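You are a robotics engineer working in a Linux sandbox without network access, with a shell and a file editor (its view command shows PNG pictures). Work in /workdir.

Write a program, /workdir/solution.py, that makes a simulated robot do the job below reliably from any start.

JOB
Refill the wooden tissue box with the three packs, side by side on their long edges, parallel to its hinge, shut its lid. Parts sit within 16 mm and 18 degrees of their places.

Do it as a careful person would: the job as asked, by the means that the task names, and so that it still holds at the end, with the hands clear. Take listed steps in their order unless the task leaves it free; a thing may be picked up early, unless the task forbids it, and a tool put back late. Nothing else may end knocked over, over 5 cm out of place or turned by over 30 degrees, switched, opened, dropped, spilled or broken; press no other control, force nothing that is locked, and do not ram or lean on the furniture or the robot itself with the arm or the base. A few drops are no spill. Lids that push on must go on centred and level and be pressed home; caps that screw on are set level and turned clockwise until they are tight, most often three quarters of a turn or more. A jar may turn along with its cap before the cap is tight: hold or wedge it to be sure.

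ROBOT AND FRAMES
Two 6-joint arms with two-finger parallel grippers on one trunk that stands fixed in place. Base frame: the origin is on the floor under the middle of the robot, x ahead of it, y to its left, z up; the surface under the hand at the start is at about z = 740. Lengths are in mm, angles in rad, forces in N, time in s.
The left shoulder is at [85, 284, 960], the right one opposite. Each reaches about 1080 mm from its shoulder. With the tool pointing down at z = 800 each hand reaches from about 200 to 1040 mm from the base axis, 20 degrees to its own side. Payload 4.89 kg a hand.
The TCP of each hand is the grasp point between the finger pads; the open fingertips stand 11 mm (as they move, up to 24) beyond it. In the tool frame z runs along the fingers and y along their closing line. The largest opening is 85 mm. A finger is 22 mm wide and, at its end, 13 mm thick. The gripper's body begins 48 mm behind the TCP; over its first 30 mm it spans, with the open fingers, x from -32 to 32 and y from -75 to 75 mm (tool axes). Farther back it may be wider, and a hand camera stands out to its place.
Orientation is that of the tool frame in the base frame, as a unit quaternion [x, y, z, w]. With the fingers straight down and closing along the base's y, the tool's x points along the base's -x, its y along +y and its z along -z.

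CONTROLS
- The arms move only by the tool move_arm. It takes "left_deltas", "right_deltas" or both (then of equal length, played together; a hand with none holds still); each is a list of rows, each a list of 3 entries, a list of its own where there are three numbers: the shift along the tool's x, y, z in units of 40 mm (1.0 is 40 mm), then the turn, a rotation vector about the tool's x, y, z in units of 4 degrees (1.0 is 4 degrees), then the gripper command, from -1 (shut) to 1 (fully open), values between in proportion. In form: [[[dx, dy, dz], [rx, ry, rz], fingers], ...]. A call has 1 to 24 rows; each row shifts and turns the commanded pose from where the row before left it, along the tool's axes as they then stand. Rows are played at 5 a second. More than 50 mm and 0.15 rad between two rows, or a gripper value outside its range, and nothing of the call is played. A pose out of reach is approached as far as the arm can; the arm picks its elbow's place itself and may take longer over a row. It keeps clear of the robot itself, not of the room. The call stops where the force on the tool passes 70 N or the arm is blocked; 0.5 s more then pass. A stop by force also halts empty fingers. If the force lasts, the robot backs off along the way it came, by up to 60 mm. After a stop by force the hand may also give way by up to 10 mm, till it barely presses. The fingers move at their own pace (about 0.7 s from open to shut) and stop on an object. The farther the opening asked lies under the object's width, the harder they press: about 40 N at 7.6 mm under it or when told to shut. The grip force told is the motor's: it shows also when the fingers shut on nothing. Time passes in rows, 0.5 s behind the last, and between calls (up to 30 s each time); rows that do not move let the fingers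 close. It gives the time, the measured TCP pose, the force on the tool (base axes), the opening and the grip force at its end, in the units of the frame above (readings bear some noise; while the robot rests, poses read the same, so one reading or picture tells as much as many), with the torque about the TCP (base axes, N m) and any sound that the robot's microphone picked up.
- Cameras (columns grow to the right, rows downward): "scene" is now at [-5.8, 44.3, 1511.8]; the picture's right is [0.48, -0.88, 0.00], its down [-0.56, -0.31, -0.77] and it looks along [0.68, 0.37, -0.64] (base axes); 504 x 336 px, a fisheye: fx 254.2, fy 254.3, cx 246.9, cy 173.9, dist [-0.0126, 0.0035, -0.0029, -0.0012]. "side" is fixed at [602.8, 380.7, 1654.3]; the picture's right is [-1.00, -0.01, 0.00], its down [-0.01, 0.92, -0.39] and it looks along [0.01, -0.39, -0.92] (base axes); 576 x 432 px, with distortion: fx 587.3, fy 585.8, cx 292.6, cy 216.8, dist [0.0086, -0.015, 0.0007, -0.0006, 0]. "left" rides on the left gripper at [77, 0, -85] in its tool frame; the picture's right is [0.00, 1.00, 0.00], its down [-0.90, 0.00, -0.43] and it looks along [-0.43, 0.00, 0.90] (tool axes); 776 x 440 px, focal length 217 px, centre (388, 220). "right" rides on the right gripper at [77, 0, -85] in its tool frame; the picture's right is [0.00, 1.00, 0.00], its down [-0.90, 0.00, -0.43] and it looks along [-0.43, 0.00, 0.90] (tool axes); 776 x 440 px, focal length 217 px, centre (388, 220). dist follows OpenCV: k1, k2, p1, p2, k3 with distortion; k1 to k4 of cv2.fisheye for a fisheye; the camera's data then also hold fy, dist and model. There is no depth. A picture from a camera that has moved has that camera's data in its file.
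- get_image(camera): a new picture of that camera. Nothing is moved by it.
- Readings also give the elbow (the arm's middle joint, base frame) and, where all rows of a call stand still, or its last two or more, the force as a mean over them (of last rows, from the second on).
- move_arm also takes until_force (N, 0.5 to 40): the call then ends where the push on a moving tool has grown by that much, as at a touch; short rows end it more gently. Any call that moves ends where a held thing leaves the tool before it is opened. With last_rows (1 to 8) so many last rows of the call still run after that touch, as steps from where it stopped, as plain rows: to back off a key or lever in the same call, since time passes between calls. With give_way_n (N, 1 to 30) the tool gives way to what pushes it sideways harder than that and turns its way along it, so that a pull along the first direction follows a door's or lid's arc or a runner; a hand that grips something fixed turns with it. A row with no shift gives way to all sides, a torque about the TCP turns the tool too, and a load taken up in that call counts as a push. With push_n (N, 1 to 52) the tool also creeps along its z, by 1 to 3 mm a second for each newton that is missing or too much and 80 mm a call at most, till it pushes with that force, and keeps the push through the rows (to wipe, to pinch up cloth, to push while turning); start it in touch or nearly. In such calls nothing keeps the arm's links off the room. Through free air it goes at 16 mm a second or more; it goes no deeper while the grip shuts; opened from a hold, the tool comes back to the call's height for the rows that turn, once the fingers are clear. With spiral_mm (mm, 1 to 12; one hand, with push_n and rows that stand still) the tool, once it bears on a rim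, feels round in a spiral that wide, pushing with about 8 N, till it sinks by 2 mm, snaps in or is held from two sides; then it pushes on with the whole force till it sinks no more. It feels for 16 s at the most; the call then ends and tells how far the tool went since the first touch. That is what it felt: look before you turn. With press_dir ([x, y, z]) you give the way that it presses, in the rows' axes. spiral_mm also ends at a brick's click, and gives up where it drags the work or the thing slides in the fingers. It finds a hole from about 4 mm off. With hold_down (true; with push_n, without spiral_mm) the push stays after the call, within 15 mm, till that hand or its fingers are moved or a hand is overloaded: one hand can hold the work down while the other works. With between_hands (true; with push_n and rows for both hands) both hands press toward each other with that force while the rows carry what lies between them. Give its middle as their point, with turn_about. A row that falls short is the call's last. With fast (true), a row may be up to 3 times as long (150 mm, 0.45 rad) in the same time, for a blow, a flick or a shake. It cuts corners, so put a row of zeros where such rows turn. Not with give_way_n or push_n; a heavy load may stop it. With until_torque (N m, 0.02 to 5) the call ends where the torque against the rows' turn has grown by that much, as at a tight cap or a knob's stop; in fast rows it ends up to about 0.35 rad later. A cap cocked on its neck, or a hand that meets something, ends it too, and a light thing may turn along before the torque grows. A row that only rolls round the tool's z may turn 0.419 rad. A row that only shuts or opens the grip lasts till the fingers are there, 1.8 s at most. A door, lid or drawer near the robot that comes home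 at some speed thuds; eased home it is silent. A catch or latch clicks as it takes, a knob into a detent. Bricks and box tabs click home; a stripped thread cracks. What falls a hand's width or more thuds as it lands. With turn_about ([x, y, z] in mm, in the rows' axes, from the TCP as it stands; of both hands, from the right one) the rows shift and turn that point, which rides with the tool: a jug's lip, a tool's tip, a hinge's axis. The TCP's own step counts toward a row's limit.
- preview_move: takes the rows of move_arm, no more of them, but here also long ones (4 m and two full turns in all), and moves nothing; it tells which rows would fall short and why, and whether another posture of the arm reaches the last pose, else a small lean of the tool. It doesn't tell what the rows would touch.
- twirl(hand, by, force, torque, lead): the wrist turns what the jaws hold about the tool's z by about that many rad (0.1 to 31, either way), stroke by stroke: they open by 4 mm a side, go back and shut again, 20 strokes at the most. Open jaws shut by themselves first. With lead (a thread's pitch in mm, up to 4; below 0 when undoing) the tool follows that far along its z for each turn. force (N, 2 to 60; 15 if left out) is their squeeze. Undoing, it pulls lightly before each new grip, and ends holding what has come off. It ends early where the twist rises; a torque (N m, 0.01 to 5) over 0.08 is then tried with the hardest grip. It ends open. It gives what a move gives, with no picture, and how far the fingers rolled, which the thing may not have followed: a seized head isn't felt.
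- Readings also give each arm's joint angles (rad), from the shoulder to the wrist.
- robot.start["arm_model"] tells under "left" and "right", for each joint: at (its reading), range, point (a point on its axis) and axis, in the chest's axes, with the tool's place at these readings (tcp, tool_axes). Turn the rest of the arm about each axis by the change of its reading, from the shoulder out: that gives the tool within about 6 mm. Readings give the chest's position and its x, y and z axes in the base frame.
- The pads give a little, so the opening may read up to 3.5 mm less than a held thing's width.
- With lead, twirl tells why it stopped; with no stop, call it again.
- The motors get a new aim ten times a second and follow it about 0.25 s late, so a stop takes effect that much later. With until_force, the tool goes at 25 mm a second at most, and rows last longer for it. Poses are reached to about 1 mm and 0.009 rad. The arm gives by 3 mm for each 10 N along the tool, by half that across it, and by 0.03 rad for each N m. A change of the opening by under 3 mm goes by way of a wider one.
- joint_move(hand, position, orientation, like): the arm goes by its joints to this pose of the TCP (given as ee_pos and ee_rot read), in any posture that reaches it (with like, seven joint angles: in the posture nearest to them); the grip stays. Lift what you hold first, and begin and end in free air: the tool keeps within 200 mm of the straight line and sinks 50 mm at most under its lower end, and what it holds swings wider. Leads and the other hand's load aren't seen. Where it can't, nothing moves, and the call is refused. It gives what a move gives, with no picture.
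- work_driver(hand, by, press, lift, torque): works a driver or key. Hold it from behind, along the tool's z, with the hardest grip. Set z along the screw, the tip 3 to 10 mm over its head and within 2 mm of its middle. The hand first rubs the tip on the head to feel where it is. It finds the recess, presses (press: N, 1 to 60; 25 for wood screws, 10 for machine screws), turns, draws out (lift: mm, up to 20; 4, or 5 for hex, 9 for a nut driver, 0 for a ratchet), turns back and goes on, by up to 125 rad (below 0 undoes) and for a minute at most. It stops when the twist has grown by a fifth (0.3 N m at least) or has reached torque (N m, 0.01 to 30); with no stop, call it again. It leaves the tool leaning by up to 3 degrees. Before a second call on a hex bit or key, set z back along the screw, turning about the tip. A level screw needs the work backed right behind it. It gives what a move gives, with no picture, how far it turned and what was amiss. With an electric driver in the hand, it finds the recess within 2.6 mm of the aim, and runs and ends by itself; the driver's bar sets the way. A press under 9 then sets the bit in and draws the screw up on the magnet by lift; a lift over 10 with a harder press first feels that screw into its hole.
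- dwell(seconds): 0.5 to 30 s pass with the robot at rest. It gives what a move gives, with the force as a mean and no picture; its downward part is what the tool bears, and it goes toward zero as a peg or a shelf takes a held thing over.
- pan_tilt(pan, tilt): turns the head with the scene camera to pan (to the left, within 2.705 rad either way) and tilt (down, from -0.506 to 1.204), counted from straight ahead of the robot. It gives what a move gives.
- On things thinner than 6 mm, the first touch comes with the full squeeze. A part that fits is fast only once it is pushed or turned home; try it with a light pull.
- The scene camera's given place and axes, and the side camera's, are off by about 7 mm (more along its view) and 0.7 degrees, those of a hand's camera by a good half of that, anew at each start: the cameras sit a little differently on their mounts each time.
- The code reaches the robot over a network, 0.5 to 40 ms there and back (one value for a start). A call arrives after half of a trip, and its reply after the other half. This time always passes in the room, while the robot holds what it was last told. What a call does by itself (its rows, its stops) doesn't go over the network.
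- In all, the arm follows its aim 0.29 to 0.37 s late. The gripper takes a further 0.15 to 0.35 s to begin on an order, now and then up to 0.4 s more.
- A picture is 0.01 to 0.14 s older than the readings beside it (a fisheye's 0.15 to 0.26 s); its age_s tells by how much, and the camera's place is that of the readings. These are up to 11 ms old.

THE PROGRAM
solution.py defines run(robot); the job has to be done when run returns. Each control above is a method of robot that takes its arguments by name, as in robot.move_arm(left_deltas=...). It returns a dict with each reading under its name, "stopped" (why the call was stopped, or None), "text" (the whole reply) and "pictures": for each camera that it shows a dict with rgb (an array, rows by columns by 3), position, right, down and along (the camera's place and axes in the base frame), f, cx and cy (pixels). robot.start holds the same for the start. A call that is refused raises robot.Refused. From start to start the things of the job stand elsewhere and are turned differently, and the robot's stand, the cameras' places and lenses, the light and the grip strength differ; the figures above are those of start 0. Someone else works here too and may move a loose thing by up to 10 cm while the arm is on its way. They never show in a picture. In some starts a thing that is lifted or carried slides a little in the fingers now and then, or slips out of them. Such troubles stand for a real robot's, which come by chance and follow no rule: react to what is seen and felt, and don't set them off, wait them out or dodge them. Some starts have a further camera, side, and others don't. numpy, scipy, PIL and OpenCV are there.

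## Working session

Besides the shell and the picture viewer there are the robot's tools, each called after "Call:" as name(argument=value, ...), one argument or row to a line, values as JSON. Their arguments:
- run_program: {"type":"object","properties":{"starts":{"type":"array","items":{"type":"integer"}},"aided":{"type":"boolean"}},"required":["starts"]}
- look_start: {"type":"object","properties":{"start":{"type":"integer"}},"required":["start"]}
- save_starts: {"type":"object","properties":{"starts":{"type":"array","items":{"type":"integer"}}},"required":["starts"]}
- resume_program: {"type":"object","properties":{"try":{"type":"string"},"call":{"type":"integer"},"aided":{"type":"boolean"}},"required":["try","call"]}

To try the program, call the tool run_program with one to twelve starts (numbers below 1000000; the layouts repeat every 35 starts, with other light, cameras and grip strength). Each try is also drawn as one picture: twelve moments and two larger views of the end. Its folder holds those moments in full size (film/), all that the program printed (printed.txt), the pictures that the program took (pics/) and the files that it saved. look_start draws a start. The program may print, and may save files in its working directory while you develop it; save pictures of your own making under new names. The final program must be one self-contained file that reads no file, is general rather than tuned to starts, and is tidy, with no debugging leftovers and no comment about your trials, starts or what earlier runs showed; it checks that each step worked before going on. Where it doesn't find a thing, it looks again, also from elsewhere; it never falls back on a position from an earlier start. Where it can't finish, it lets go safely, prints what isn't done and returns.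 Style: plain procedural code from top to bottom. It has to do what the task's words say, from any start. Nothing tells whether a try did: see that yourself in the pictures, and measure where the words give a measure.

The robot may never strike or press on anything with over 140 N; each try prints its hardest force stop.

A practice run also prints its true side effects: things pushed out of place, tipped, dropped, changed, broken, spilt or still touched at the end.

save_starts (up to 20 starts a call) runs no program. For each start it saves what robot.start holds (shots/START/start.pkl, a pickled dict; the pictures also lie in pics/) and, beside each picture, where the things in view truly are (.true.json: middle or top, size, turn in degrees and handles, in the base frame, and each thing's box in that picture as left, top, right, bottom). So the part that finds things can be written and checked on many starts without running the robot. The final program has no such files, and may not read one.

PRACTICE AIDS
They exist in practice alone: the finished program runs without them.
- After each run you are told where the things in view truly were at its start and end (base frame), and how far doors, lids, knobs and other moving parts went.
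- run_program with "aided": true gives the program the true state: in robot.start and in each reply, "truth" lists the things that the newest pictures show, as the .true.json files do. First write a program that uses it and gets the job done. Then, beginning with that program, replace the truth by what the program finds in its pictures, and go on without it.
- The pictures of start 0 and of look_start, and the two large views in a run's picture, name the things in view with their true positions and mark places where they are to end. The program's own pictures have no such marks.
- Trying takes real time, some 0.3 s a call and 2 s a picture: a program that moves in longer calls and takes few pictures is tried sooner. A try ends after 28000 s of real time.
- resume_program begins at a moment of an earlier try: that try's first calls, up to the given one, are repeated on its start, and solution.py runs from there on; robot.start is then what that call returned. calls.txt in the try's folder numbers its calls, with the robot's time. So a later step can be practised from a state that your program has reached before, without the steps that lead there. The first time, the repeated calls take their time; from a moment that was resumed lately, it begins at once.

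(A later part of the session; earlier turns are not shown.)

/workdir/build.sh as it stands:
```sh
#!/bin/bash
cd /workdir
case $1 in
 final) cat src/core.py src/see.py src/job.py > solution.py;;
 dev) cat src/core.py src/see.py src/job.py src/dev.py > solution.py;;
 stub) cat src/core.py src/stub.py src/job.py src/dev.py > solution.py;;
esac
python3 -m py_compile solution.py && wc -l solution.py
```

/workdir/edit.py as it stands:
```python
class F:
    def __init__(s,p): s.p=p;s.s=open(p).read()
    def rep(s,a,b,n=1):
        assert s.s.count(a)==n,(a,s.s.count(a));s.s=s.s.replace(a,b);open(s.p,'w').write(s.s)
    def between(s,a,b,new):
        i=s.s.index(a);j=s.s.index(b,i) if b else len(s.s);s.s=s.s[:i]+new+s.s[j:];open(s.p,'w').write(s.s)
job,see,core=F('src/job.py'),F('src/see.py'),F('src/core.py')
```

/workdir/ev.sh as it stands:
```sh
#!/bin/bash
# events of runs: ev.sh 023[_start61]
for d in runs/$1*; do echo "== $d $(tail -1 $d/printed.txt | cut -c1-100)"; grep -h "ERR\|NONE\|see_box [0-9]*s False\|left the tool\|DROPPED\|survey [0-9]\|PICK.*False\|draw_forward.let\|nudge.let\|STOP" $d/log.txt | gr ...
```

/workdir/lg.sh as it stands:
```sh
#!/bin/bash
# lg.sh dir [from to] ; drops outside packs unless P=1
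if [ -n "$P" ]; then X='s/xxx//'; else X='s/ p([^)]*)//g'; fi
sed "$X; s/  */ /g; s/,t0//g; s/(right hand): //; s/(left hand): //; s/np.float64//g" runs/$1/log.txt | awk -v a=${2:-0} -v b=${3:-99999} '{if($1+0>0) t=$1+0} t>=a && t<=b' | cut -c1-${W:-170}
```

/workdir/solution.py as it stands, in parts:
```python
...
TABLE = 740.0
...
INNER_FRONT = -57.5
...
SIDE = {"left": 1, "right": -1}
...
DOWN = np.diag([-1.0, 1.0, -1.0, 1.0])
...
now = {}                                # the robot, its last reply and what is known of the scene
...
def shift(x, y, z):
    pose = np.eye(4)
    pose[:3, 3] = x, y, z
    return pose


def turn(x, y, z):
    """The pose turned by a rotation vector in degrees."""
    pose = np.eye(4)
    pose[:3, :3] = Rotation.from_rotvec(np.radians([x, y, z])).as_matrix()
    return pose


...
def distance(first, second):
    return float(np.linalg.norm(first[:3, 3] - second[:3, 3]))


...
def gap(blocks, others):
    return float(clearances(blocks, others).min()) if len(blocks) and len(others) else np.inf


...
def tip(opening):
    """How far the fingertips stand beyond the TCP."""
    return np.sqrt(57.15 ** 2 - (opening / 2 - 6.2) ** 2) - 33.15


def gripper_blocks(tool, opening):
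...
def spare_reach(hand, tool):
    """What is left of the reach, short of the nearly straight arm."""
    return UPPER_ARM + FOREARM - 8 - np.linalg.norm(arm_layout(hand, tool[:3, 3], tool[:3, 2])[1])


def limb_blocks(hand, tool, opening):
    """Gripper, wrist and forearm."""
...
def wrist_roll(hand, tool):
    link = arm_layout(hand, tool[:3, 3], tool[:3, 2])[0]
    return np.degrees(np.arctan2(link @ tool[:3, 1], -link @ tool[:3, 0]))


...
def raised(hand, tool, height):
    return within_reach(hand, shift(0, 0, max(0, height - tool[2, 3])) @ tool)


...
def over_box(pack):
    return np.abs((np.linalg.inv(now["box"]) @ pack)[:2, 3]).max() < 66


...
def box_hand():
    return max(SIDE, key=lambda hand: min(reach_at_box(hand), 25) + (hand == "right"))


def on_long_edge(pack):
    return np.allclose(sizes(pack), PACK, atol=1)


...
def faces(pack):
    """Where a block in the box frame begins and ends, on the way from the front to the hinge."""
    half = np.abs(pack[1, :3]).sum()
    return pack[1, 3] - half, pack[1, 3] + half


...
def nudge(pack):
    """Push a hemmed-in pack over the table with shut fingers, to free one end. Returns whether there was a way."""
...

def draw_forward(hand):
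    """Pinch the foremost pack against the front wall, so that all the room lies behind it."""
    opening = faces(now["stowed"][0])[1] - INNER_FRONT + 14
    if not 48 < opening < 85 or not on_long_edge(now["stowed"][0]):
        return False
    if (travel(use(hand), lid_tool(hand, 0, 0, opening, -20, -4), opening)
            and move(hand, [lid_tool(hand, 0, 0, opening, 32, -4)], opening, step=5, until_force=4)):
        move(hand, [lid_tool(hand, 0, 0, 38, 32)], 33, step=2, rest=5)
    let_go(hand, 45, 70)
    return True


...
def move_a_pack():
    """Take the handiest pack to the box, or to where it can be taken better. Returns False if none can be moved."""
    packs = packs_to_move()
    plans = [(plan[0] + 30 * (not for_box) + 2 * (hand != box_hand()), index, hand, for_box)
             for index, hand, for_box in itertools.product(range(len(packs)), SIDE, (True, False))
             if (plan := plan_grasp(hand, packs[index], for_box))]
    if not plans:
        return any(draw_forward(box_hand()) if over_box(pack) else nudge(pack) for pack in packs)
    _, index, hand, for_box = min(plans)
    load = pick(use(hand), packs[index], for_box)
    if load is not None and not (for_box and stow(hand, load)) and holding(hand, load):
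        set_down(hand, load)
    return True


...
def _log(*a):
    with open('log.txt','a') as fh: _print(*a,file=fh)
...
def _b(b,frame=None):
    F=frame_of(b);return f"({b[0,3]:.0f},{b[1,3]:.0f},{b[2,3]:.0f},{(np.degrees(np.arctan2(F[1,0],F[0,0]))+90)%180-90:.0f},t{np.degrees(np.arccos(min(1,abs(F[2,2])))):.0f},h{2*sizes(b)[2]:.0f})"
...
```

Call:
run_program(
  starts=[99,100,101,102,103,104,105,106,107,108,109,110],
  aided=true,
)

```text
start 99: the program ran to its end; ended at 303 s after 104 calls; force stops 0; side effects: none; picture: runs/031_start99/film.png
truly, at the start (base frame, mm): wooden tissue box middle [726.0, -114.0, 786.0], turned -39.0 degrees; tissue pack middle [673.0, 93.0, 780.0], turned -74.0 degrees; tissue pack middle [750.0, 101.0, 780.0], turned 141.0 degrees; tissue pack middle [923.0, 89.0, 776.0], turned -107.0 degrees; red checked tea towel middle [740.0, 438.0, 759.0]; tissue box lid middle [723.0, -117.0, 829.0], turned to -0.0 degrees (shut 0.0, open 104.0); blue stock tray middle [736.0, 111.0, 748.0], turned -74.0 degrees; pale divider middle [953.0, 310.0, 774.0], turned -90.0 degrees; dark end board middle [985.0, 310.0, 782.0], turned -90.0 degrees; board stand middle [985.0, 310.0, 752.0], turned -90.0 degrees; dark end board middle [1017.0, 310.0, 782.0], turned -90.0 degrees
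truly, at the end (base frame, mm): wooden tissue box middle [732.0, -103.0, 786.0], turned -38.0 degrees; tissue pack middle [732.0, -101.0, 781.0], turned 142.0 degrees; tissue pack middle [758.0, -72.0, 781.0], turned 142.0 degrees; tissue pack middle [710.0, -132.0, 781.0], turned 140.0 degrees; red checked tea towel middle [740.0, 438.0, 759.0]; yellow dish cloth middle [796.0, -514.0, 762.0]; bamboo linen crate middle [800.0, -540.0, 765.0], turned -90.0 degrees
truly, parts that move: tissue box lid turns from 0 (shut) to 104 (open) degrees: -0 at the start, -0 to 104 on the way, -0 at the end
Done: the three packs are in the box and its lid is shut.

start 100: the program ran to its end; ended at 322 s after 114 calls; force stops 0; side effects: none; picture: runs/031_start100/film.png
truly, at the start (base frame, mm): wooden tissue box middle [791.0, -190.0, 786.0], turned -161.0 degrees; tissue pack middle [764.0, 139.0, 780.0], turned -84.0 degrees; tissue pack middle [827.0, -38.0, 776.0], turned 4.0 degrees; tissue pack middle [983.0, -29.0, 776.0], turned 103.0 degrees; tissue box lid middle [790.0, -186.0, 829.0], turned to -0.0 degrees (shut 0.0, open 104.0); blue stock tray middle [830.0, 146.0, 748.0], turned -84.0 degrees; red checked tea towel middle [790.0, 488.0, 759.0]
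truly, at the end (base frame, mm): wooden tissue box middle [796.0, -198.0, 786.0], turned -161.0 degrees; tissue pack middle [798.0, -202.0, 781.0], turned -161.0 degrees; tissue pack middle [810.0, -236.0, 781.0], turned 19.0 degrees; tissue pack middle [782.0, -165.0, 781.0], turned -160.0 degrees; red checked tea towel middle [790.0, 488.0, 759.0]; yellow dish cloth middle [846.0, -464.0, 762.0]; bamboo linen crate middle [850.0, -490.0, 765.0], turned -90.0 degrees
truly, parts that move: tissue box lid turns from 0 (shut) to 104 (open) degrees: -0 at the start, -0 to 104 on the way, -0 at the end
Done: the three packs are in the box and its lid is shut.

start 101: the program ran to its end; ended at 361 s after 123 calls; force stops 0; side effects: none; picture: runs/031_start101/film.png
truly, at the start (base frame, mm): wooden tissue box middle [768.0, -96.0, 786.0], turned -178.0 degrees; tissue pack middle [694.0, 41.0, 776.0], turned -160.0 degrees; tissue pack middle [787.0, 165.0, 780.0], turned 78.0 degrees; tissue pack middle [940.0, 31.0, 776.0], turned 127.0 degrees; tissue box lid middle [768.0, -92.0, 829.0], turned to -0.0 degrees (shut 0.0, open 104.0); blue stock tray middle [736.0, 185.0, 748.0], turned -103.0 degrees; red checked tea towel middle [740.0, 538.0, 759.0]
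truly, at the end (base frame, mm): wooden tissue box middle [763.0, -167.0, 786.0], turned -178.0 degrees; tissue pack middle [765.0, -206.0, 781.0], turned -177.0 degrees; tissue pack middle [763.0, -172.0, 781.0], turned -178.0 degrees; tissue pack middle [762.0, -133.0, 781.0], turned -178.0 degrees; red checked tea towel middle [740.0, 538.0, 759.0]; yellow dish cloth middle [796.0, -414.0, 762.0]; bamboo linen crate middle [800.0, -440.0, 765.0], turned -90.0 degrees
truly, parts that move: tissue box lid turns from 0 (shut) to 104 (open) degrees: -0 at the start, -0 to 104 on the way, -0 at the end
Done: the three packs are in the box and its lid is shut.

start 102: the program ran to its end; ended at 301 s after 99 calls; force stops 0; side effects: none; picture: runs/031_start102/film.png
truly, at the start (base frame, mm): wooden tissue box middle [799.0, -254.0, 786.0], turned 35.0 degrees; tissue pack middle [743.0, -113.0, 776.0], turned -165.0 degrees; tissue pack middle [765.0, 50.0, 780.0], turned 134.0 degrees; tissue pack middle [965.0, -124.0, 776.0], turned 92.0 degrees; tissue box lid middle [801.0, -258.0, 829.0], turned to -0.0 degrees (shut 0.0, open 104.0); blue stock tray middle [726.0, 65.0, 748.0], turned -91.0 degrees; yellow dish cloth middle [796.0, -564.0, 762.0]; bamboo linen crate middle [800.0, -590.0, 765.0], turned -90.0 degrees
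truly, at the end (base frame, mm): wooden tissue box middle [793.0, -248.0, 786.0], turned 36.0 degrees; tissue pack middle [788.0, -249.0, 781.0], turned -142.0 degrees; tissue pack middle [769.0, -215.0, 781.0], turned -144.0 degrees; tissue pack middle [816.0, -282.0, 781.0], turned 36.0 degrees; red checked tea towel middle [740.0, 388.0, 759.0]; yellow dish cloth middle [796.0, -564.0, 762.0]; bamboo linen crate middle [800.0, -590.0, 765.0], turned -90.0 degrees; tissue box lid middle [795.0, -252.0, 829.0], turned to -0.0 degrees (shut 0.0, open 104.0)
truly, parts that move: tissue box lid turns from 0 (shut) to 104 (open) degrees: -0 at the start, -0 to 104 on the way, -0 at the end
Done: the three packs are in the box and its lid is shut.

start 103: the program ran to its end; ended at 294 s after 101 calls; force stops 0; side effects: none; picture: runs/031_start103/film.png
truly, at the start (base frame, mm): wooden tissue box middle [841.0, -139.0, 786.0], turned -153.0 degrees; tissue pack middle [732.0, -4.0, 776.0], turned 15.0 degrees; tissue pack middle [812.0, 165.0, 780.0], turned -95.0 degrees; tissue pack middle [878.0, 160.0, 780.0], turned -95.0 degrees; tissue box lid middle [839.0, -135.0, 829.0], turned to -0.0 degrees (shut 0.0, open 104.0)
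truly, at the end (base frame, mm): wooden tissue box middle [845.0, -146.0, 786.0], turned -153.0 degrees; tissue pack middle [862.0, -182.0, 781.0], turned 28.0 degrees; tissue pack middle [845.0, -148.0, 781.0], turned -153.0 degrees; tissue pack middle [826.0, -117.0, 781.0], turned -150.0 degrees; red checked tea towel middle [790.0, 488.0, 759.0]; yellow dish cloth middle [846.0, -464.0, 762.0]; bamboo linen crate middle [850.0, -490.0, 765.0], turned -90.0 degrees
truly, parts that move: tissue box lid turns from 0 (shut) to 104 (open) degrees: -0 at the start, -0 to 104 on the way, -0 at the end
Done: the three packs are in the box and its lid is shut.

start 104: the program ran to its end; ended at 343 s after 124 calls; force stops 0; side effects: none; picture: runs/031_start104/film.png
truly, at the start (base frame, mm): wooden tissue box middle [788.0, -216.0, 786.0], turned -157.0 degrees; tissue pack middle [739.0, -70.0, 776.0], turned 160.0 degrees; tissue pack middle [786.0, 64.0, 780.0], turned -93.0 degrees; tissue pack middle [974.0, 1.0, 776.0], turned -51.0 degrees; tissue box lid middle [787.0, -212.0, 829.0], turned to -0.0 degrees (shut 0.0, open 104.0); red checked tea towel middle [790.0, 438.0, 759.0]; blue stock tray middle [786.0, 64.0, 748.0], turned -93.0 degrees
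truly, at the end (base frame, mm): wooden tissue box middle [793.0, -222.0, 786.0], turned -156.0 degrees; tissue pack middle [808.0, -260.0, 781.0], turned -156.0 degrees; tissue pack middle [795.0, -230.0, 781.0], turned -156.0 degrees; tissue pack middle [778.0, -194.0, 781.0], turned 23.0 degrees; red checked tea towel middle [790.0, 438.0, 759.0]; yellow dish cloth middle [846.0, -514.0, 762.0]; bamboo linen crate middle [850.0, -540.0, 765.0], turned -90.0 degrees
truly, parts that move: tissue box lid turns from 0 (shut) to 104 (open) degrees: -0 at the start, -0 to 104 on the way, -0 at the end
Done: the three packs are in the box and its lid is shut.

start 105: the program ran to its end; ended at 300 s after 105 calls; force stops 0; side effects: none; picture: runs/031_start105/film.png
truly, at the start (base frame, mm): wooden tissue box middle [707.0, -25.0, 786.0], turned -32.0 degrees; tissue pack middle [607.0, 205.0, 776.0], turned 100.0 degrees; tissue pack middle [768.0, 177.0, 780.0], turned -85.0 degrees; tissue pack middle [834.0, 184.0, 780.0], turned -85.0 degrees; tissue box lid middle [704.0, -29.0, 829.0], turned to -0.0 degrees (shut 0.0, open 104.0)
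truly, at the end (base frame, mm): wooden tissue box middle [657.0, -18.0, 786.0], turned -33.0 degrees; tissue pack middle [678.0, 16.0, 781.0], turned -33.0 degrees; tissue pack middle [658.0, -16.0, 781.0], turned 147.0 degrees; tissue pack middle [636.0, -50.0, 781.0], turned -33.0 degrees; red checked tea towel middle [740.0, 538.0, 759.0]; yellow dish cloth middle [796.0, -414.0, 762.0]; bamboo linen crate middle [800.0, -440.0, 765.0], turned -90.0 degrees
truly, parts that move: tissue box lid turns from 0 (shut) to 104 (open) degrees: -0 at the start, -0 to 104 on the way, -0 at the end
Done: the three packs are in the box and its lid is shut.

start 106: the program ran to its end; ended at 276 s after 100 calls; force stops 0; side effects: none; picture: runs/031_start106/film.png
truly, at the start (base frame, mm): wooden tissue box middle [792.0, -107.0, 786.0], turned -116.0 degrees; tissue pack middle [715.0, 109.0, 780.0], turned -87.0 degrees; tissue pack middle [781.0, 112.0, 780.0], turned -87.0 degrees; tissue pack middle [865.0, 103.0, 780.0], turned 94.0 degrees; tissue box lid middle [788.0, -105.0, 829.0], turned to -0.0 degrees (shut 0.0, open 104.0); blue stock tray middle [781.0, 112.0, 748.0], turned -88.0 degrees; red checked tea towel middle [790.0, 438.0, 759.0]; yellow dish cloth middle [846.0, -514.0, 762.0]; bamboo linen crate middle [850.0, -540.0, 765.0], turned -90.0 degrees
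truly, at the end (base frame, mm): wooden tissue box middle [800.0, -107.0, 786.0], turned -115.0 degrees; tissue pack middle [834.0, -124.0, 781.0], turned -115.0 degrees; tissue pack middle [804.0, -111.0, 781.0], turned -116.0 degrees; tissue pack middle [769.0, -92.0, 781.0], turned 66.0 degrees; red checked tea towel middle [790.0, 438.0, 759.0]; yellow dish cloth middle [846.0, -514.0, 762.0]; bamboo linen crate middle [850.0, -540.0, 765.0], turned -90.0 degrees
truly, parts that move: tissue box lid turns from 0 (shut) to 104 (open) degrees: -0 at the start, -0 to 104 on the way, -0 at the end
Done: the three packs are in the box and its lid is shut.

start 107: the program ran to its end; ended at 326 s after 116 calls; force stops 0; side effects: none; picture: runs/031_start107/film.png
truly, at the start (base frame, mm): wooden tissue box middle [745.0, -174.0, 786.0], turned -175.0 degrees; tissue pack middle [678.0, 51.0, 780.0], turned -81.0 degrees; tissue pack middle [743.0, 61.0, 780.0], turned -81.0 degrees; tissue pack middle [934.0, 29.0, 776.0], turned -56.0 degrees; tissue box lid middle [745.0, -170.0, 829.0], turned to -0.0 degrees (shut 0.0, open 104.0); red checked tea towel middle [740.0, 388.0, 759.0]; blue stock tray middle [743.0, 61.0, 748.0], turned -81.0 degrees
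truly, at the end (base frame, mm): wooden tissue box middle [669.0, -235.0, 786.0], turned -171.0 degrees; tissue pack middle [673.0, -276.0, 781.0], turned -171.0 degrees; tissue pack middle [670.0, -244.0, 781.0], turned -171.0 degrees; tissue pack middle [663.0, -202.0, 781.0], turned 10.0 degrees; red checked tea towel middle [740.0, 388.0, 759.0]; tissue box lid middle [668.0, -230.0, 829.0], turned to -0.0 degrees (shut 0.0, open 104.0); yellow dish cloth middle [796.0, -564.0, 762.0]; bamboo linen crate middle [800.0, -590.0, 765.0], turned -90.0 degrees
truly, parts that move: tissue box lid turns from 0 (shut) to 104 (open) degrees: -0 at the start, -0 to 104 on the way, -0 at the end
Done: the three packs are in the box and its lid is shut.

start 108: the program ran to its end; ended at 559 s after 197 calls; force stops 0; side effects: none; picture: runs/031_start108/film.png
truly, at the start (base frame, mm): wooden tissue box middle [882.0, -151.0, 786.0], turned 76.0 degrees; tissue pack middle [828.0, -16.0, 776.0], turned 151.0 degrees; tissue pack middle [905.0, 120.0, 780.0], turned -90.0 degrees; tissue pack middle [942.0, 250.0, 776.0], turned 0.0 degrees; tissue box lid middle [886.0, -152.0, 829.0], turned to -0.0 degrees (shut 0.0, open 104.0)
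truly, at the end (base frame, mm): wooden tissue box middle [879.0, -152.0, 786.0], turned 77.0 degrees; tissue pack middle [837.0, -148.0, 781.0], turned -103.0 degrees; tissue pack middle [913.0, -159.0, 781.0], turned -103.0 degrees; tissue pack middle [873.0, -151.0, 781.0], turned -103.0 degrees
truly, parts that move: tissue box lid turns from 0 (shut) to 104 (open) degrees: -0 at the start, -0 to 104 on the way, -0 at the end
Done: the three packs are in the box and its lid is shut.

start 109: the program ran to its end; ended at 280 s after 101 calls; force stops 0; side effects: none; picture: runs/031_start109/film.png
truly, at the start (base frame, mm): wooden tissue box middle [736.0, -198.0, 786.0], turned -75.0 degrees; tissue pack middle [666.0, 145.0, 780.0], turned -82.0 degrees; tissue pack middle [754.0, 185.0, 780.0], turned -16.0 degrees; tissue pack middle [724.0, 27.0, 776.0], turned -5.0 degrees; red checked tea towel middle [740.0, 488.0, 759.0]; tissue box lid middle [732.0, -199.0, 829.0], turned to -0.0 degrees (shut 0.0, open 104.0); blue stock tray middle [731.0, 154.0, 748.0], turned -82.0 degrees; pale divider middle [953.0, 360.0, 774.0], turned -90.0 degrees; dark end board middle [985.0, 360.0, 782.0], turned -90.0 degrees
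truly, at the end (base frame, mm): wooden tissue box middle [746.0, -195.0, 786.0], turned -74.0 degrees; tissue pack middle [749.0, -191.0, 781.0], turned 106.0 degrees; tissue pack middle [712.0, -205.0, 781.0], turned -73.0 degrees; tissue pack middle [784.0, -182.0, 781.0], turned -74.0 degrees; red checked tea towel middle [740.0, 488.0, 759.0]; yellow dish cloth middle [796.0, -464.0, 762.0]; bamboo linen crate middle [800.0, -490.0, 765.0], turned -90.0 degrees; tissue box lid middle [742.0, -195.0, 829.0], turned to -0.0 degrees (shut 0.0, open 104.0)
truly, parts that move: tissue box lid turns from 0 (shut) to 104 (open) degrees: -0 at the start, -0 to 104 on the way, -0 at the end
Done: the three packs are in the box and its lid is shut.

start 110: the program ran to its end; ended at 256 s after 100 calls; force stops 0; side effects: none; picture: runs/031_start110/film.png
truly, at the start (base frame, mm): wooden tissue box middle [799.0, -207.0, 786.0], turned -56.0 degrees; tissue pack middle [720.0, 40.0, 776.0], turned -8.0 degrees; tissue pack middle [802.0, 159.0, 780.0], turned -69.0 degrees; tissue pack middle [923.0, -41.0, 776.0], turned -179.0 degrees; tissue box lid middle [795.0, -209.0, 829.0], turned to -0.0 degrees (shut 0.0, open 104.0); blue stock tray middle [802.0, 159.0, 748.0], turned -69.0 degrees; yellow dish cloth middle [846.0, -464.0, 762.0]; bamboo linen crate middle [850.0, -490.0, 765.0], turned -90.0 degrees; red checked tea towel middle [790.0, 488.0, 759.0]
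truly, at the end (base frame, mm): wooden tissue box middle [807.0, -200.0, 786.0], turned -56.0 degrees; tissue pack middle [838.0, -180.0, 781.0], turned -57.0 degrees; tissue pack middle [777.0, -223.0, 781.0], turned 124.0 degrees; tissue pack middle [809.0, -198.0, 781.0], turned 124.0 degrees; red checked tea towel middle [790.0, 488.0, 759.0]; yellow dish cloth middle [846.0, -464.0, 762.0]; bamboo linen crate middle [850.0, -490.0, 765.0], turned -90.0 degrees
truly, parts that move: tissue box lid turns from 0 (shut) to 104 (open) degrees: -0 at the start, -0 to 104 on the way, -0 at the end
Done: the three packs are in the box and its lid is shut.
```

```bash
cd /workdir; ./ev.sh 031; for s in 101 105 107; do echo == $s; grep -v "^   " runs/031_start$s/log.txt | sed -E 's/  */ /g; s/ p\([^)]*\)//g; s/ in\([^)]*\)//g' | awk '{match($0,/box\([^)]*\)/); b=substr($0,RSTART,RLENGTH); if(b!=p && RSTART>0){print; p=b}}' | cut -c1-140 | head -12; done
```

```text
== runs/031_start100 Done: the three packs are in the box and its lid is shut.
 PICK left (987,-30,774,-80,t2,h73) False
 233.4 l lower_onto [855 26 822] e12.3 o33.5/20.9 F1.6 in(-1,4,781,0) in(-1,40,781,0) STOP
== runs/031_start101 Done: the three packs are in the box and its lid is shut.
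 246.3 l carry_to_box.travel [876 -22 937] e158.3 o25.9/0.0 F1.0 in(-2,39,781,1) in(-1,4,781,0) SLIP
 v24 survey 9s True (761,-158,832,) lid 104.0 in (-1,4,-51,-1,h73) (-2,36,-51,-0,h73) e1.3 loose (928,26,778,-49,h73)
== runs/031_start102 Done: the three packs are in the box and its lid is shut.
== runs/031_start103 Done: the three packs are in the box and its lid is shut.
== runs/031_start104 Done: the three packs are in the box and its lid is shut.
 PICK left (971,-1,778,-49,h73) False
 v20 see_pack 2s (971,4,778,-50,h73) e5.0 ERR all (971,4,778,-50,h73)
 249.5 l lower_onto [ 922 -111 820] e13.0 o32.0/19.5 F1.9 in(2,41,781,0) in(1,9,781,0) STOP
== runs/031_start105 Done: the three packs are in the box and its lid is shut.
== runs/031_start106 Done: the three packs are in the box and its lid is shut.
== runs/031_start107 Done: the three packs are in the box and its lid is shut.
 v6 see_box 2s True (708,-197,832,) lid 0 in e7.8 ERR
== runs/031_start108 Done: the three packs are in the box and its lid is shut.
 128.6 r lower_onto [797 2 831] e14.2 o32.0/31.0 F1.0 STOP
 PICK left (941,248,779,1,h73) False
 269.0 l lower_onto [761 170 816] e12.4 o32.2/31.5 F1.1 in(-6,42,781,0) STOP
 PICK left (903,119,782,-90,h73) False
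 362.3 l lower_onto [761 113 813] e11.2 o32.0/25.1 F1.3 in(-6,42,781,0) in(-0,5,781,0) STOP
 394.4 r pick [761 114 914] e2.4 o22.8/0.0 F1.1 in(-6,42,781,0) in(-0,5,781,0) SLIP
 v34 survey 5s True (862,-151,832,7) lid 104.0 in (-0,5,-51,0,h73) (-5,37,-51,1,h73) e1.3 loose (763,112,779,-89,h73)
 437.5 r pick [762 112 912] e1.2 o22.6/0.1 F0.8 in(-6,42,781,0) in(-0,5,781,0) SLIP
 v38 survey 7s True (861,-156,832,7) lid 104.0 in (-0,5,-51,1,h73) (-6,42,-51,0,h73) e4.9 ERR loose (762,112,778,-89,h73)
== runs/031_start109 Done: the three packs are in the box and its lid is shut.
== runs/031_start110 Done: the three packs are in the box and its lid is shut.
== runs/031_start99 Done: the three packs are in the box and its lid is shut.
== 101
 26.4 l park.travel [ 519 518 1030] e2.2 o85.3/0.1 F0.3 box(768,-96,786,-178,t0) lid -0.0 
 34.1 r approach_box.travel [765 -68 896] e3.7 o56.4/0.0 F1.0 box(762,-157,786,-178,t0) lid -0.0 
 46.0 r pinch_lightly.set_fingers [ 758 -116 829] e0.0 o41.1/2.7 F1.8 box(762,-159,786,-178,t0) lid -0.0 
 48.8 r raise_lid [ 761 -120 855] e2.2 o41.1/2.6 F0.8 box(765,-159,786,-178,t0) lid 14.6 
 52.5 r raise_lid [ 761 -136 898] e2.6 o40.3/0.6 F0.9 box(763,-157,786,-178,t0) lid 37.8 
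 56.5 r raise_lid [ 762 -180 936] e0.3 o40.3/0.1 F1.3 box(762,-158,786,-178,t0) lid 65.0 
 345.1 r lower_lid [ 759 -132 842] e1.5 o55.6/0.1 F0.5 box(763,-167,786,-178,t0) lid -0.0 
== 105
 22.5 l park.travel [ 521 526 1029] e6.2 o85.1/0.1 F0.9 box(707,-25,786,-32,t0) lid -0.0 
 30.3 r approach_box.travel [690 -53 897] e1.1 o56.1/0.1 F0.2 box(654,-25,786,-33,t0) lid -0.0 
 42.2 r pinch_lightly.set_fingers [632 -60 827] e0.0 o40.9/1.8 F1.2 box(655,-23,786,-33,t0) lid -0.0 
 45.2 r raise_lid [632 -58 855] e0.9 o40.9/2.0 F1.5 box(652,-24,786,-33,t0) lid 15.7 
 49.0 r raise_lid [644 -42 900] e0.6 o40.4/0.1 F0.4 box(651,-26,786,-33,t0) lid 40.3 
 53.0 r raise_lid [664 -6 937] e1.8 o40.4/0.1 F0.2 box(651,-25,786,-34,t0) lid 66.1 
 59.6 r raise_lid [699 45 954] e1.3 o20.1/0.7 F0.6 box(652,-25,786,-33,t0) lid 104.0 
 61.9 r let_go.set_fingers [699 45 954] e0.0 o26.3/0.0 F0.3 box(651,-25,786,-33,t0) lid 104.0 
 277.2 r lower_lid [662 -5 933] e2.5 o55.7/0.3 F0.2 box(652,-24,786,-33,t0) lid 61.0 
 283.9 r lower_lid [637 -47 843] e0.8 o56.5/1.0 F1.3 box(657,-18,786,-33,t0) lid -0.0 
== 107
 24.5 l park.travel [ 516 525 1030] e6.5 o84.9/0.1 F0.6 box(745,-174,786,-175,t0) lid -0.0 
 31.3 r approach_box.travel [ 738 -142 893] e4.5 o55.6/0.0 F1.3 box(707,-197,786,-173,t0) lid -0.0 
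 35.2 r approach_box.travel [ 704 -165 899] e3.4 o55.6/0.1 F1.0 box(665,-223,786,-171,t0) lid -0.0 
 47.3 r pinch_lightly.set_fingers [ 657 -184 828] e0.0 o41.2/1.0 F1.3 box(666,-226,786,-171,t0) lid -0.0 
 55.8 r raise_lid [ 659 -183 856] e1.9 o41.4/3.1 F1.6 box(668,-221,786,-170,t0) lid 15.8 
 59.6 r raise_lid [ 661 -203 900] e1.7 o39.9/0.5 F1.3 box(666,-221,786,-171,t0) lid 38.8 
 63.5 r raise_lid [ 667 -246 936] e1.3 o39.9/0.2 F1.0 box(667,-224,786,-171,t0) lid 64.7 
 66.5 r raise_lid [ 666 -235 940] e0.9 o20.1/0.1 F0.8 box(668,-229,786,-171,t0) lid 61.0 
 70.1 r raise_lid [ 679 -306 950] e3.0 o20.1/0.0 F0.6 box(668,-230,786,-171,t0) lid 104.0 
 311.6 r lower_lid [ 663 -204 850] e7.7 o58.2/5.2 F14.4 box(669,-235,786,-171,t0) lid -0.0 
```

```bash
cd /workdir; ./lg.sh 031_start107 296 330; echo; grep -h "lower_lid  " runs/03[01]*/log.txt runs/029*/log.txt | sed -E 's/  */ /g' | awk '{for(i=1;i<=NF;i++) if($i ~ /^F[0-9]/){f=substr($i,2)+0; if(f>4) print}}' | sed -E 's/ p\([^)]*\)//g; s/ in\([^)]*\)//g' | cut -c1-150
```

```text
 296.9 r lower_lid.travel [ 678 -310 990] e2.3 o26.4/0.1 F0.6 box(668,-230,786,-171) lid 104.0 in(1,41,781,0) in(-1,9,781,0) in(1,-34,781,1) 
 299.5 r lower_lid [ 682 -311 949] e1.4 o26.4/0.1 F1.2 box(668,-230,786,-171) lid 104.0 in(1,41,781,0) in(-1,9,781,0) in(1,-34,781,1) 
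 303.3 r lower_lid [ 667 -236 937] e0.8 o22.6/0.1 F0.9 box(668,-230,786,-171) lid 61.5 in(1,41,781,0) in(-1,9,781,0) in(1,-34,781,1) 
 305.0 r lower_lid [ 671 -250 932] e1.1 o56.5/0.0 F0.5 box(668,-230,786,-171) lid 59.7 in(2,42,781,0) in(-0,10,781,0) in(1,-33,781,1) 
 311.6 r lower_lid [ 663 -204 850] e7.7 o58.2/5.2 F14.4 box(669,-235,786,-171) lid -0.0 in(2,41,781,0) in(0,9,781,0) in(1,-34,781,1) 
 313.3 r lower_lid [ 663 -198 849] e1.8 o58.8/5.2 F12.5 box(669,-235,786,-171) lid -0.0 in(2,41,781,0) in(0,9,781,0) in(1,-34,781,1) 
 315.1 r let_go.set_fingers [ 663 -198 849] e0.0 o58.8/4.5 F12.4 box(669,-235,786,-171) lid -0.0 in(2,41,781,0) in(0,9,781,0) in(1,-34,781,1) 
 317.1 r lower_lid.let_go [ 662 -199 905] e4.2 o56.5/0.0 F0.5 box(669,-235,786,-171) lid -0.0 in(2,41,781,0) in(0,9,781,0) in(1,-34,781,1) 
 318.9 r approach_box.travel [ 656 -174 973] e2.8 o60.3/0.0 F0.6 box(669,-235,786,-171) lid -0.0 in(2,41,781,0) in(0,9,781,0) in(1,-34,781,1) 
 v27 see_box 2s True (668,-236,832,) lid 0 in (-0,-33,-51,0,h73) (-1,10,-51,1,h73) (2,40,-51,1,h73) e1.3
 322.7 l park.travel [ 519 520 1030] e0.9 o85.2/0.0 F1.6 box(669,-235,786,-171) lid -0.0 in(2,41,781,0) in(0,9,781,0) in(1,-34,781,1) 
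 326.4 r park.travel [ 520 -518 1030] e2.3 o85.4/0.0 F0.7 box(669,-235,786,-171) lid -0.0 in(2,41,781,0) in(0,9,781,0) in(1,-34,781,1) 
Done: the three packs are in the box and its lid is shut.

 317.5 r lower_lid [ 839 -230 844] e1.3 o57.1/1.4 F4.3 box(829,-197,786,17,t0) lid -0.0 
 277.8 r lower_lid [ 828 -115 844] e1.4 o56.4/2.1 F5.0 box(845,-146,786,-153,t0) lid -0.0 
 311.6 r lower_lid [ 663 -204 850] e7.7 o58.2/5.2 F14.4 box(669,-235,786,-171,t0) lid -0.0 
 313.3 r lower_lid [ 663 -198 849] e1.8 o58.8/5.2 F12.5 box(669,-235,786,-171,t0) lid -0.0 
 240.1 r lower_lid [ 778 -219 850] e7.6 o58.9/6.2 F17.3 box(804,-202,786,-56,t0) lid -0.0 
 241.7 r lower_lid [ 773 -222 846] e4.5 o59.9/2.9 F8.3 box(807,-200,786,-56,t0) lid -0.0 
 169.3 r lower_lid [883 -68 851] e8.1 o57.1/4.3 F13.5 box(894,-37,786,-21,t0) lid -0.0 
 170.9 r lower_lid [881 -73 848] e2.8 o57.9/2.7 F9.2 box(895,-35,786,-22,t0) lid -0.0 
 275.6 r lower_lid [ 841 -116 850] e8.0 o56.9/4.6 F11.1 box(807,-122,786,101,t0) lid -0.0 
 277.3 r lower_lid [ 845 -115 849] e2.0 o57.2/3.9 F8.3 box(807,-122,786,101,t0) lid -0.0 
```

```bash
cd /workdir; grep -h -i "thud\|click\|crack" runs/03[01]*/log.txt runs/029*/log.txt | sed -E 's/  */ /g; s/ p\([^)]*\)//g; s/ in\([^)]*\)//g' | cut -c1-220; head -c 600 runs/031_start107/calls.txt; ls runs/031_start107 | head -50 | tr '\n' ' '
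```

```text
 294.0 r carry_to_box.travel [781 -11 932] e178.6 o26.1/0.0 F0.6 box(855,-166,786,108,t0) lid 104.0 STOP row 7 (right hand): the held thing left the tool; the comma thud
 246.3 l carry_to_box.travel [876 -22 937] e158.3 o25.9/0.0 F1.0 box(762,-158,786,-178,t0) lid 104.0 STOP row 8 (left hand): the held thing left the tool; the comman thud
 84.0 r carry_to_box.travel [ 705 -201 956] e48.1 o26.0/0.1 F1.2 box(730,-226,786,-56,t0) lid 104.0 STOP row 12 (right hand): the held thing left the tool; the comm thud
1 0.1 s get_image
2 0.6 s get_image
3 3.7 s move_arm
4 6.5 s move_arm
5 6.6 s get_image
6 6.9 s get_image
7 24.5 s move_arm
8 27.2 s move_arm
9 27.2 s get_image
10 31.3 s move_arm
11 31.4 s get_image
12 35.2 s move_arm
13 35.3 s get_image
14 39.2 s move_arm
15 39.2 s get_image
16 42.8 s move_arm
17 45.1 s move_arm
18 47.3 s move_arm
19 48.7 s move_arm
20 50.9 s move_arm
21 53.0 s move_arm
22 54.4 s move_arm
23 55.8 s move_arm
24 57.3 s dwell
25 59.6 s move_arm
26 61.1 s dwell
27 63.5 s move_arm
28 65.0 s dwell
29 66.5 s move_arm
30 70.1 s move_arm
31 72.3 s move_arm
32 73.9 s move_arm
33 76.6 calls.txt film film.png log.txt pics printed.txt solution.py v001_calibrate.pkl v002_calibrate.pkl v003_survey.pkl v004_survey.pkl v005_see_box.pkl v006_see_box.pkl v007_see_box.pkl v008_see_box.pkl v009_see_box.pkl v010_see_pack.pkl v011_see_load.pkl v012_see_load.pkl v013_see_box.pkl v014_see_box.pkl v015_see_box.pkl v016_see_pack.pkl v017_see_load.pkl v018_see_load.pkl v019_see_box.pkl v020_see_box.pkl v021_see_box.pkl v022_see_pack.pkl v023_see_load.pkl v024_see_load.pkl v025_see_box.pkl v026_see_box.pkl v027_see_box.pkl 
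```

```bash
cd /workdir; cat src/x_drop.py; cat src/x_force.py
```

```text
_X=dict(left=None,drops=0,rng=None)
LO,HI,MAXD,PROB=3,55,3,0.7
def _move_arm(s,**k):
    key=[x for x in k if x.endswith('_deltas')][0];rows=k[key];hand=key[:-7]
    if _X['rng'] is None: _X['rng']=np.random.default_rng(int(s.r.start['pictures']['scene']['rgb'].sum()))
    held=reading(hand,'gripper_force')>8 and reading(hand,'opening')>25 and abs((rows[0][2]+1)*42.5-23)<1
    if not held: _X['left']=None;return s.r.move_arm(**k)
    if _X['left'] is None: _X['left']=int(_X['rng'].integers(LO,HI)) if _X['drops']<MAXD and _X['rng'].random()<PROB else 999
    if _X['left']>=len(rows): _X['left']-=len(rows);return s.r.move_arm(**k)
    n=_X['left'];_X['left']=None;_X['drops']+=1
    new=(rows[:n]+[[r[0],r[1],37/42.5-1] for r in (rows[n:]+[[STILL,STILL,0]]*4)[:4]])[-24:]
    s.r.move_arm(**{key:new});r=s.r.move_arm(**{key:[[STILL,STILL,23/42.5-1]]*5})
    _log('   DROPPED',_brief(r.get('truth',[])))
    return {**r,'stopped':'row 0 (test): deliberate drop'}
_Robot.move_arm=_move_arm

def work():
    now['box']=np.array([[0.2996651888820992, 0.9540444300829269, 0.0, 735.5280712962197], [-0.9540444300829267, 0.29966518888209914, 0.0, -273.60845876716195], [0.0, 0.0, 1.0, 832.0], [0.0, 0.0, 0.0, 1.0]]);now['lid']=104;hand='right'
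    load=np.array([[-52.99776671145563, 0.06443167792205315, 0.30111216270831165, 0.465510367149534], [0.21916900770604247, 15.998479489592661, 0.4800192130006862, 0.034223846183181195], [-0.43438294647063397, 0.2109563461073013, -36.49560128317685, 40.967710529180295], [0.0, 0.0, 0.0, 1.0]]);hold = best_turn(hand, np.linalg.inv(frame_of(load)))
    for m in (0,10,15,20,23,26,30):
        t=lowest(m,hold);move(hand,[t],23,step=5,rest=4);_log('F',m,np.round(now['box'][:3,:3].T@reading(hand,'mean force'),1),reading(hand,'torque'),np.round((np.linalg.inv(now['box'])@tool_pose(hand))[:3,3],1),round(spare_reach(hand,t)),reading(hand,'joint angles'))
    look(hand);now['robot'].get_image(camera='scene') if 0 else None
    let_go(hand,40,70)
```

```bash
cd /workdir; export OMP_NUM_THREADS=1 OPENBLAS_NUM_THREADS=1; cat > /tmp/e.py <<'EOF'
exec(open('edit.py').read())
job.rep('''        return any(draw_forward(box_hand()) if over_box(pack) else nudge(pack) for pack in packs)
''','''        return any(draw_forward(box_hand(), pack) if over_box(pack) else nudge(pack) for pack in packs)
''')
job.rep('''def draw_forward(hand):
    """Pinch the foremost pack against the front wall, so that all the room lies behind it."""
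    opening = faces(now["stowed"][0])[1] - INNER_FRONT + 14
    if not 48 < opening < 85 or not on_long_edge(now["stowed"][0]):
''','''def draw_forward(hand, pack):
    """Pinch a pack in the box against the front wall, so that all the room lies behind it."""
    opening = faces(np.linalg.inv(now["box"]) @ pack)[1] - INNER_FRONT + 14
    if not 48 < opening < 85 or not on_long_edge(pack):
''')
EOF
python3 /tmp/e.py
cat > src/x_nudge.py <<'EOF'

_map=move_a_pack
def move_a_pack():
    if 'nudged' not in now:
        now['nudged']=1
        for p in sorted(now['packs'],key=lambda p:distance(p,now['box'])):
            _log('   NUDGE',_b(p))
            if nudge(p): return True
    return _map()
EOF
./build.sh dev && cat src/x_nudge.py >> solution.py
```

```text
1362 solution.py
```

Call:
run_program(
  starts=[101,103,106,109],
  aided=true,
)

```text
start 101: the program ran to its end; ended at 306 s after 113 calls; force stops 0; side effects: none; picture: runs/032_start101/film.png
truly, at the start (base frame, mm): wooden tissue box middle [768.0, -96.0, 786.0], turned -178.0 degrees; tissue pack middle [694.0, 41.0, 776.0], turned -160.0 degrees; tissue pack middle [787.0, 165.0, 780.0], turned 78.0 degrees; tissue pack middle [940.0, 31.0, 776.0], turned 127.0 degrees; tissue box lid middle [768.0, -92.0, 829.0], turned to -0.0 degrees (shut 0.0, open 104.0); blue stock tray middle [736.0, 185.0, 748.0], turned -103.0 degrees; red checked tea towel middle [740.0, 538.0, 759.0]
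truly, at the end (base frame, mm): wooden tissue box middle [799.0, -182.0, 786.0], turned -175.0 degrees; tissue pack middle [803.0, -222.0, 781.0], turned -175.0 degrees; tissue pack middle [798.0, -185.0, 781.0], turned 5.0 degrees; tissue pack middle [795.0, -145.0, 781.0], turned -175.0 degrees; red checked tea towel middle [740.0, 538.0, 759.0]; yellow dish cloth middle [796.0, -414.0, 762.0]; bamboo linen crate middle [800.0, -440.0, 765.0], turned -90.0 degrees
truly, parts that move: tissue box lid turns from 0 (shut) to 104 (open) degrees: -0 at the start, -0 to 104 on the way, -0 at the end
Done: the three packs are in the box and its lid is shut.

start 103: the program ran to its end; ended at 328 s after 113 calls; force stops 0; side effects: none; picture: runs/032_start103/film.png
truly, at the start (base frame, mm): wooden tissue box middle [841.0, -139.0, 786.0], turned -153.0 degrees; tissue pack middle [732.0, -4.0, 776.0], turned 15.0 degrees; tissue pack middle [812.0, 165.0, 780.0], turned -95.0 degrees; tissue pack middle [878.0, 160.0, 780.0], turned -95.0 degrees; tissue box lid middle [839.0, -135.0, 829.0], turned to -0.0 degrees (shut 0.0, open 104.0)
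truly, at the end (base frame, mm): wooden tissue box middle [845.0, -147.0, 786.0], turned -153.0 degrees; tissue pack middle [861.0, -183.0, 781.0], turned 27.0 degrees; tissue pack middle [846.0, -151.0, 781.0], turned -153.0 degrees; tissue pack middle [826.0, -119.0, 781.0], turned -153.0 degrees; red checked tea towel middle [790.0, 488.0, 759.0]; yellow dish cloth middle [846.0, -464.0, 762.0]; bamboo linen crate middle [850.0, -490.0, 765.0], turned -90.0 degrees
truly, parts that move: tissue box lid turns from 0 (shut) to 104 (open) degrees: -0 at the start, -0 to 104 on the way, -0 at the end
Done: the three packs are in the box and its lid is shut.

start 106: the program ran to its end; ended at 311 s after 112 calls; force stops 0; side effects: none; picture: runs/032_start106/film.png
truly, at the start (base frame, mm): wooden tissue box middle [792.0, -107.0, 786.0], turned -116.0 degrees; tissue pack middle [715.0, 109.0, 780.0], turned -87.0 degrees; tissue pack middle [781.0, 112.0, 780.0], turned -87.0 degrees; tissue pack middle [865.0, 103.0, 780.0], turned 94.0 degrees; tissue box lid middle [788.0, -105.0, 829.0], turned to -0.0 degrees (shut 0.0, open 104.0); blue stock tray middle [781.0, 112.0, 748.0], turned -88.0 degrees; red checked tea towel middle [790.0, 438.0, 759.0]; yellow dish cloth middle [846.0, -514.0, 762.0]; bamboo linen crate middle [850.0, -540.0, 765.0], turned -90.0 degrees
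truly, at the end (base frame, mm): wooden tissue box middle [801.0, -108.0, 786.0], turned -115.0 degrees; tissue pack middle [837.0, -126.0, 781.0], turned -116.0 degrees; tissue pack middle [804.0, -111.0, 781.0], turned -115.0 degrees; tissue pack middle [772.0, -92.0, 781.0], turned 65.0 degrees; red checked tea towel middle [790.0, 438.0, 759.0]; yellow dish cloth middle [846.0, -514.0, 762.0]; bamboo linen crate middle [850.0, -540.0, 765.0], turned -90.0 degrees
truly, parts that move: tissue box lid turns from 0 (shut) to 104 (open) degrees: -0 at the start, -0 to 104 on the way, -0 at the end
Done: the three packs are in the box and its lid is shut.

start 109: the program ran to its end; ended at 307 s after 112 calls; force stops 0; side effects: none; picture: runs/032_start109/film.png
truly, at the start (base frame, mm): wooden tissue box middle [736.0, -198.0, 786.0], turned -75.0 degrees; tissue pack middle [666.0, 145.0, 780.0], turned -82.0 degrees; tissue pack middle [754.0, 185.0, 780.0], turned -16.0 degrees; tissue pack middle [724.0, 27.0, 776.0], turned -5.0 degrees; red checked tea towel middle [740.0, 488.0, 759.0]; tissue box lid middle [732.0, -199.0, 829.0], turned to -0.0 degrees (shut 0.0, open 104.0); blue stock tray middle [731.0, 154.0, 748.0], turned -82.0 degrees; pale divider middle [953.0, 360.0, 774.0], turned -90.0 degrees; dark end board middle [985.0, 360.0, 782.0], turned -90.0 degrees
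truly, at the end (base frame, mm): wooden tissue box middle [744.0, -194.0, 786.0], turned -74.0 degrees; tissue pack middle [747.0, -192.0, 781.0], turned 106.0 degrees; tissue pack middle [711.0, -203.0, 781.0], turned -75.0 degrees; tissue pack middle [782.0, -183.0, 781.0], turned -74.0 degrees; red checked tea towel middle [740.0, 488.0, 759.0]; yellow dish cloth middle [796.0, -464.0, 762.0]; bamboo linen crate middle [800.0, -490.0, 765.0], turned -90.0 degrees; tissue box lid middle [739.0, -195.0, 829.0], turned to -0.0 degrees (shut 0.0, open 104.0)
truly, parts that move: tissue box lid turns from 0 (shut) to 104 (open) degrees: -0 at the start, -0 to 104 on the way, -0 at the end
Done: the three packs are in the box and its lid is shut.
```

```bash
cd /workdir; for d in runs/032*; do echo == $d; grep -h "NUDGE\|nudge" $d/log.txt | sed -E 's/  */ /g; s/,t0//g; s/ box\([^)]*\)//; s/ lid [0-9.]*//' | cut -c1-170; done
```

```text
== runs/032_start101
 NUDGE (693,41,778,20,h73)
 68.3 r nudge.travel [708 2 900] e1.7 o0.0/21.4 F0.7 p(694,41,776,-160) p(787,165,780,78) p(940,31,776,127) 
 72.8 r nudge [705 6 811] e25.3 o0.0/21.7 F0.4 p(695,41,776,-160) p(787,165,780,78) p(940,31,776,127) STOP row 20 (right hand): the force on the tool changed by as mu 
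 77.0 r nudge.let_go [707 4 910] e1.1 o0.0/22.0 F1.8 p(695,41,776,-160) p(787,165,780,78) p(940,31,776,127) 
== runs/032_start103
 NUDGE (730,-5,778,14,h73)
 74.6 l nudge.travel [656 -23 899] e2.0 o0.0/32.4 F0.8 p(732,-4,776,15) p(812,165,780,-95) p(878,160,780,-95) 
 79.2 l nudge [655 -24 811] e25.1 o0.0/32.4 F1.9 p(732,-4,776,15) p(812,165,780,-95) p(878,160,780,-95) STOP row 20 (left hand): the force on the tool changed by as muc 
 83.6 l nudge.let_go [655 -24 911] e0.2 o0.0/32.2 F0.7 p(732,-5,776,15) p(812,165,780,-95) p(878,160,780,-95) 
== runs/032_start106
 NUDGE (780,112,782,-87,h73)
 72.8 l nudge.travel [777 192 902] e3.8 o0.1/21.4 F0.7 p(715,109,780,-87) p(781,112,780,-87) p(865,103,780,94) 
 77.3 l nudge [775 190 815] e29.2 o0.1/21.4 F1.6 p(715,109,780,-87) p(781,112,780,-87) p(865,103,780,94) STOP row 20 (left hand): the force on the tool changed by as muc 
 81.7 l nudge.let_go [775 189 914] e1.5 o0.1/21.6 F0.4 p(715,109,780,-87) p(781,112,780,-87) p(865,103,780,94) 
== runs/032_start109
 NUDGE (724,27,777,-5,h73)
 77.1 l nudge.travel [733 70 900] e6.6 o0.0/18.6 F0.8 p(666,145,780,-82) p(754,185,780,-16) p(724,27,776,-5) 
 81.7 l nudge [729 66 811] e25.0 o0.0/19.3 F1.6 p(666,145,780,-82) p(754,185,780,-16) p(724,27,776,-5) STOP row 21 (left hand): the force on the tool changed by as muc 
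 86.2 l nudge.let_go [729 66 911] e0.7 o0.0/19.1 F0.4 p(666,145,780,-82) p(754,185,780,-16) p(724,27,776,-5) 
```

```bash
cd /workdir; export OMP_NUM_THREADS=1 OPENBLAS_NUM_THREADS=1; cat > /tmp/e.py <<'EOF'
exec(open('edit.py').read())
job.between('    for hand, quarter, pitch, flip in itertools.product(SIDE, range(4)','    if not pushes:','''    for hand, quarter, slant, roll in itertools.product(SIDE, range(4), range(-30, 31, 10), (90, -90)):
        course = shift(*pack[:2, 3], TABLE + 22) @ turn(0, 0, heading + 90 * quarter)
        half = np.abs(course[:3, 1] @ pack[:3, :3]).sum()
        pusher = turn(10, 0, 0) @ turn(0, slant, 0) @ DOWN @ turn(0, 0, roll) @ shift(0, 0, -tip(0))
        start, end = (course @ shift(0, y - half - 11, 0) @ pusher for y in (-12, 45))
        way = raised(hand, start, 900), start, end
        if (all(spare_reach(hand, pose) >= 0 and abs(wrist_roll(hand, pose)) < 160 for pose in way)
                and gap([block for pose in way for block in limb_blocks(hand, pose, 0)], others) > 2
                and gap(gripper_blocks(start, 0), [pack]) > 2 and gap([shift(*45 * course[:3, 1]) @ pack], others) > -3):
            freed = gap([course @ shift(0, half + 45, 0)], others)
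            pushes.append((abs(slant) / 3 + abs(wrist_roll(hand, start)) / 30 - min(freed, 50), hand, way))
''')
EOF
python3 /tmp/e.py
./build.sh dev && cat src/x_nudge.py >> solution.py
```

```text
1362 solution.py
```

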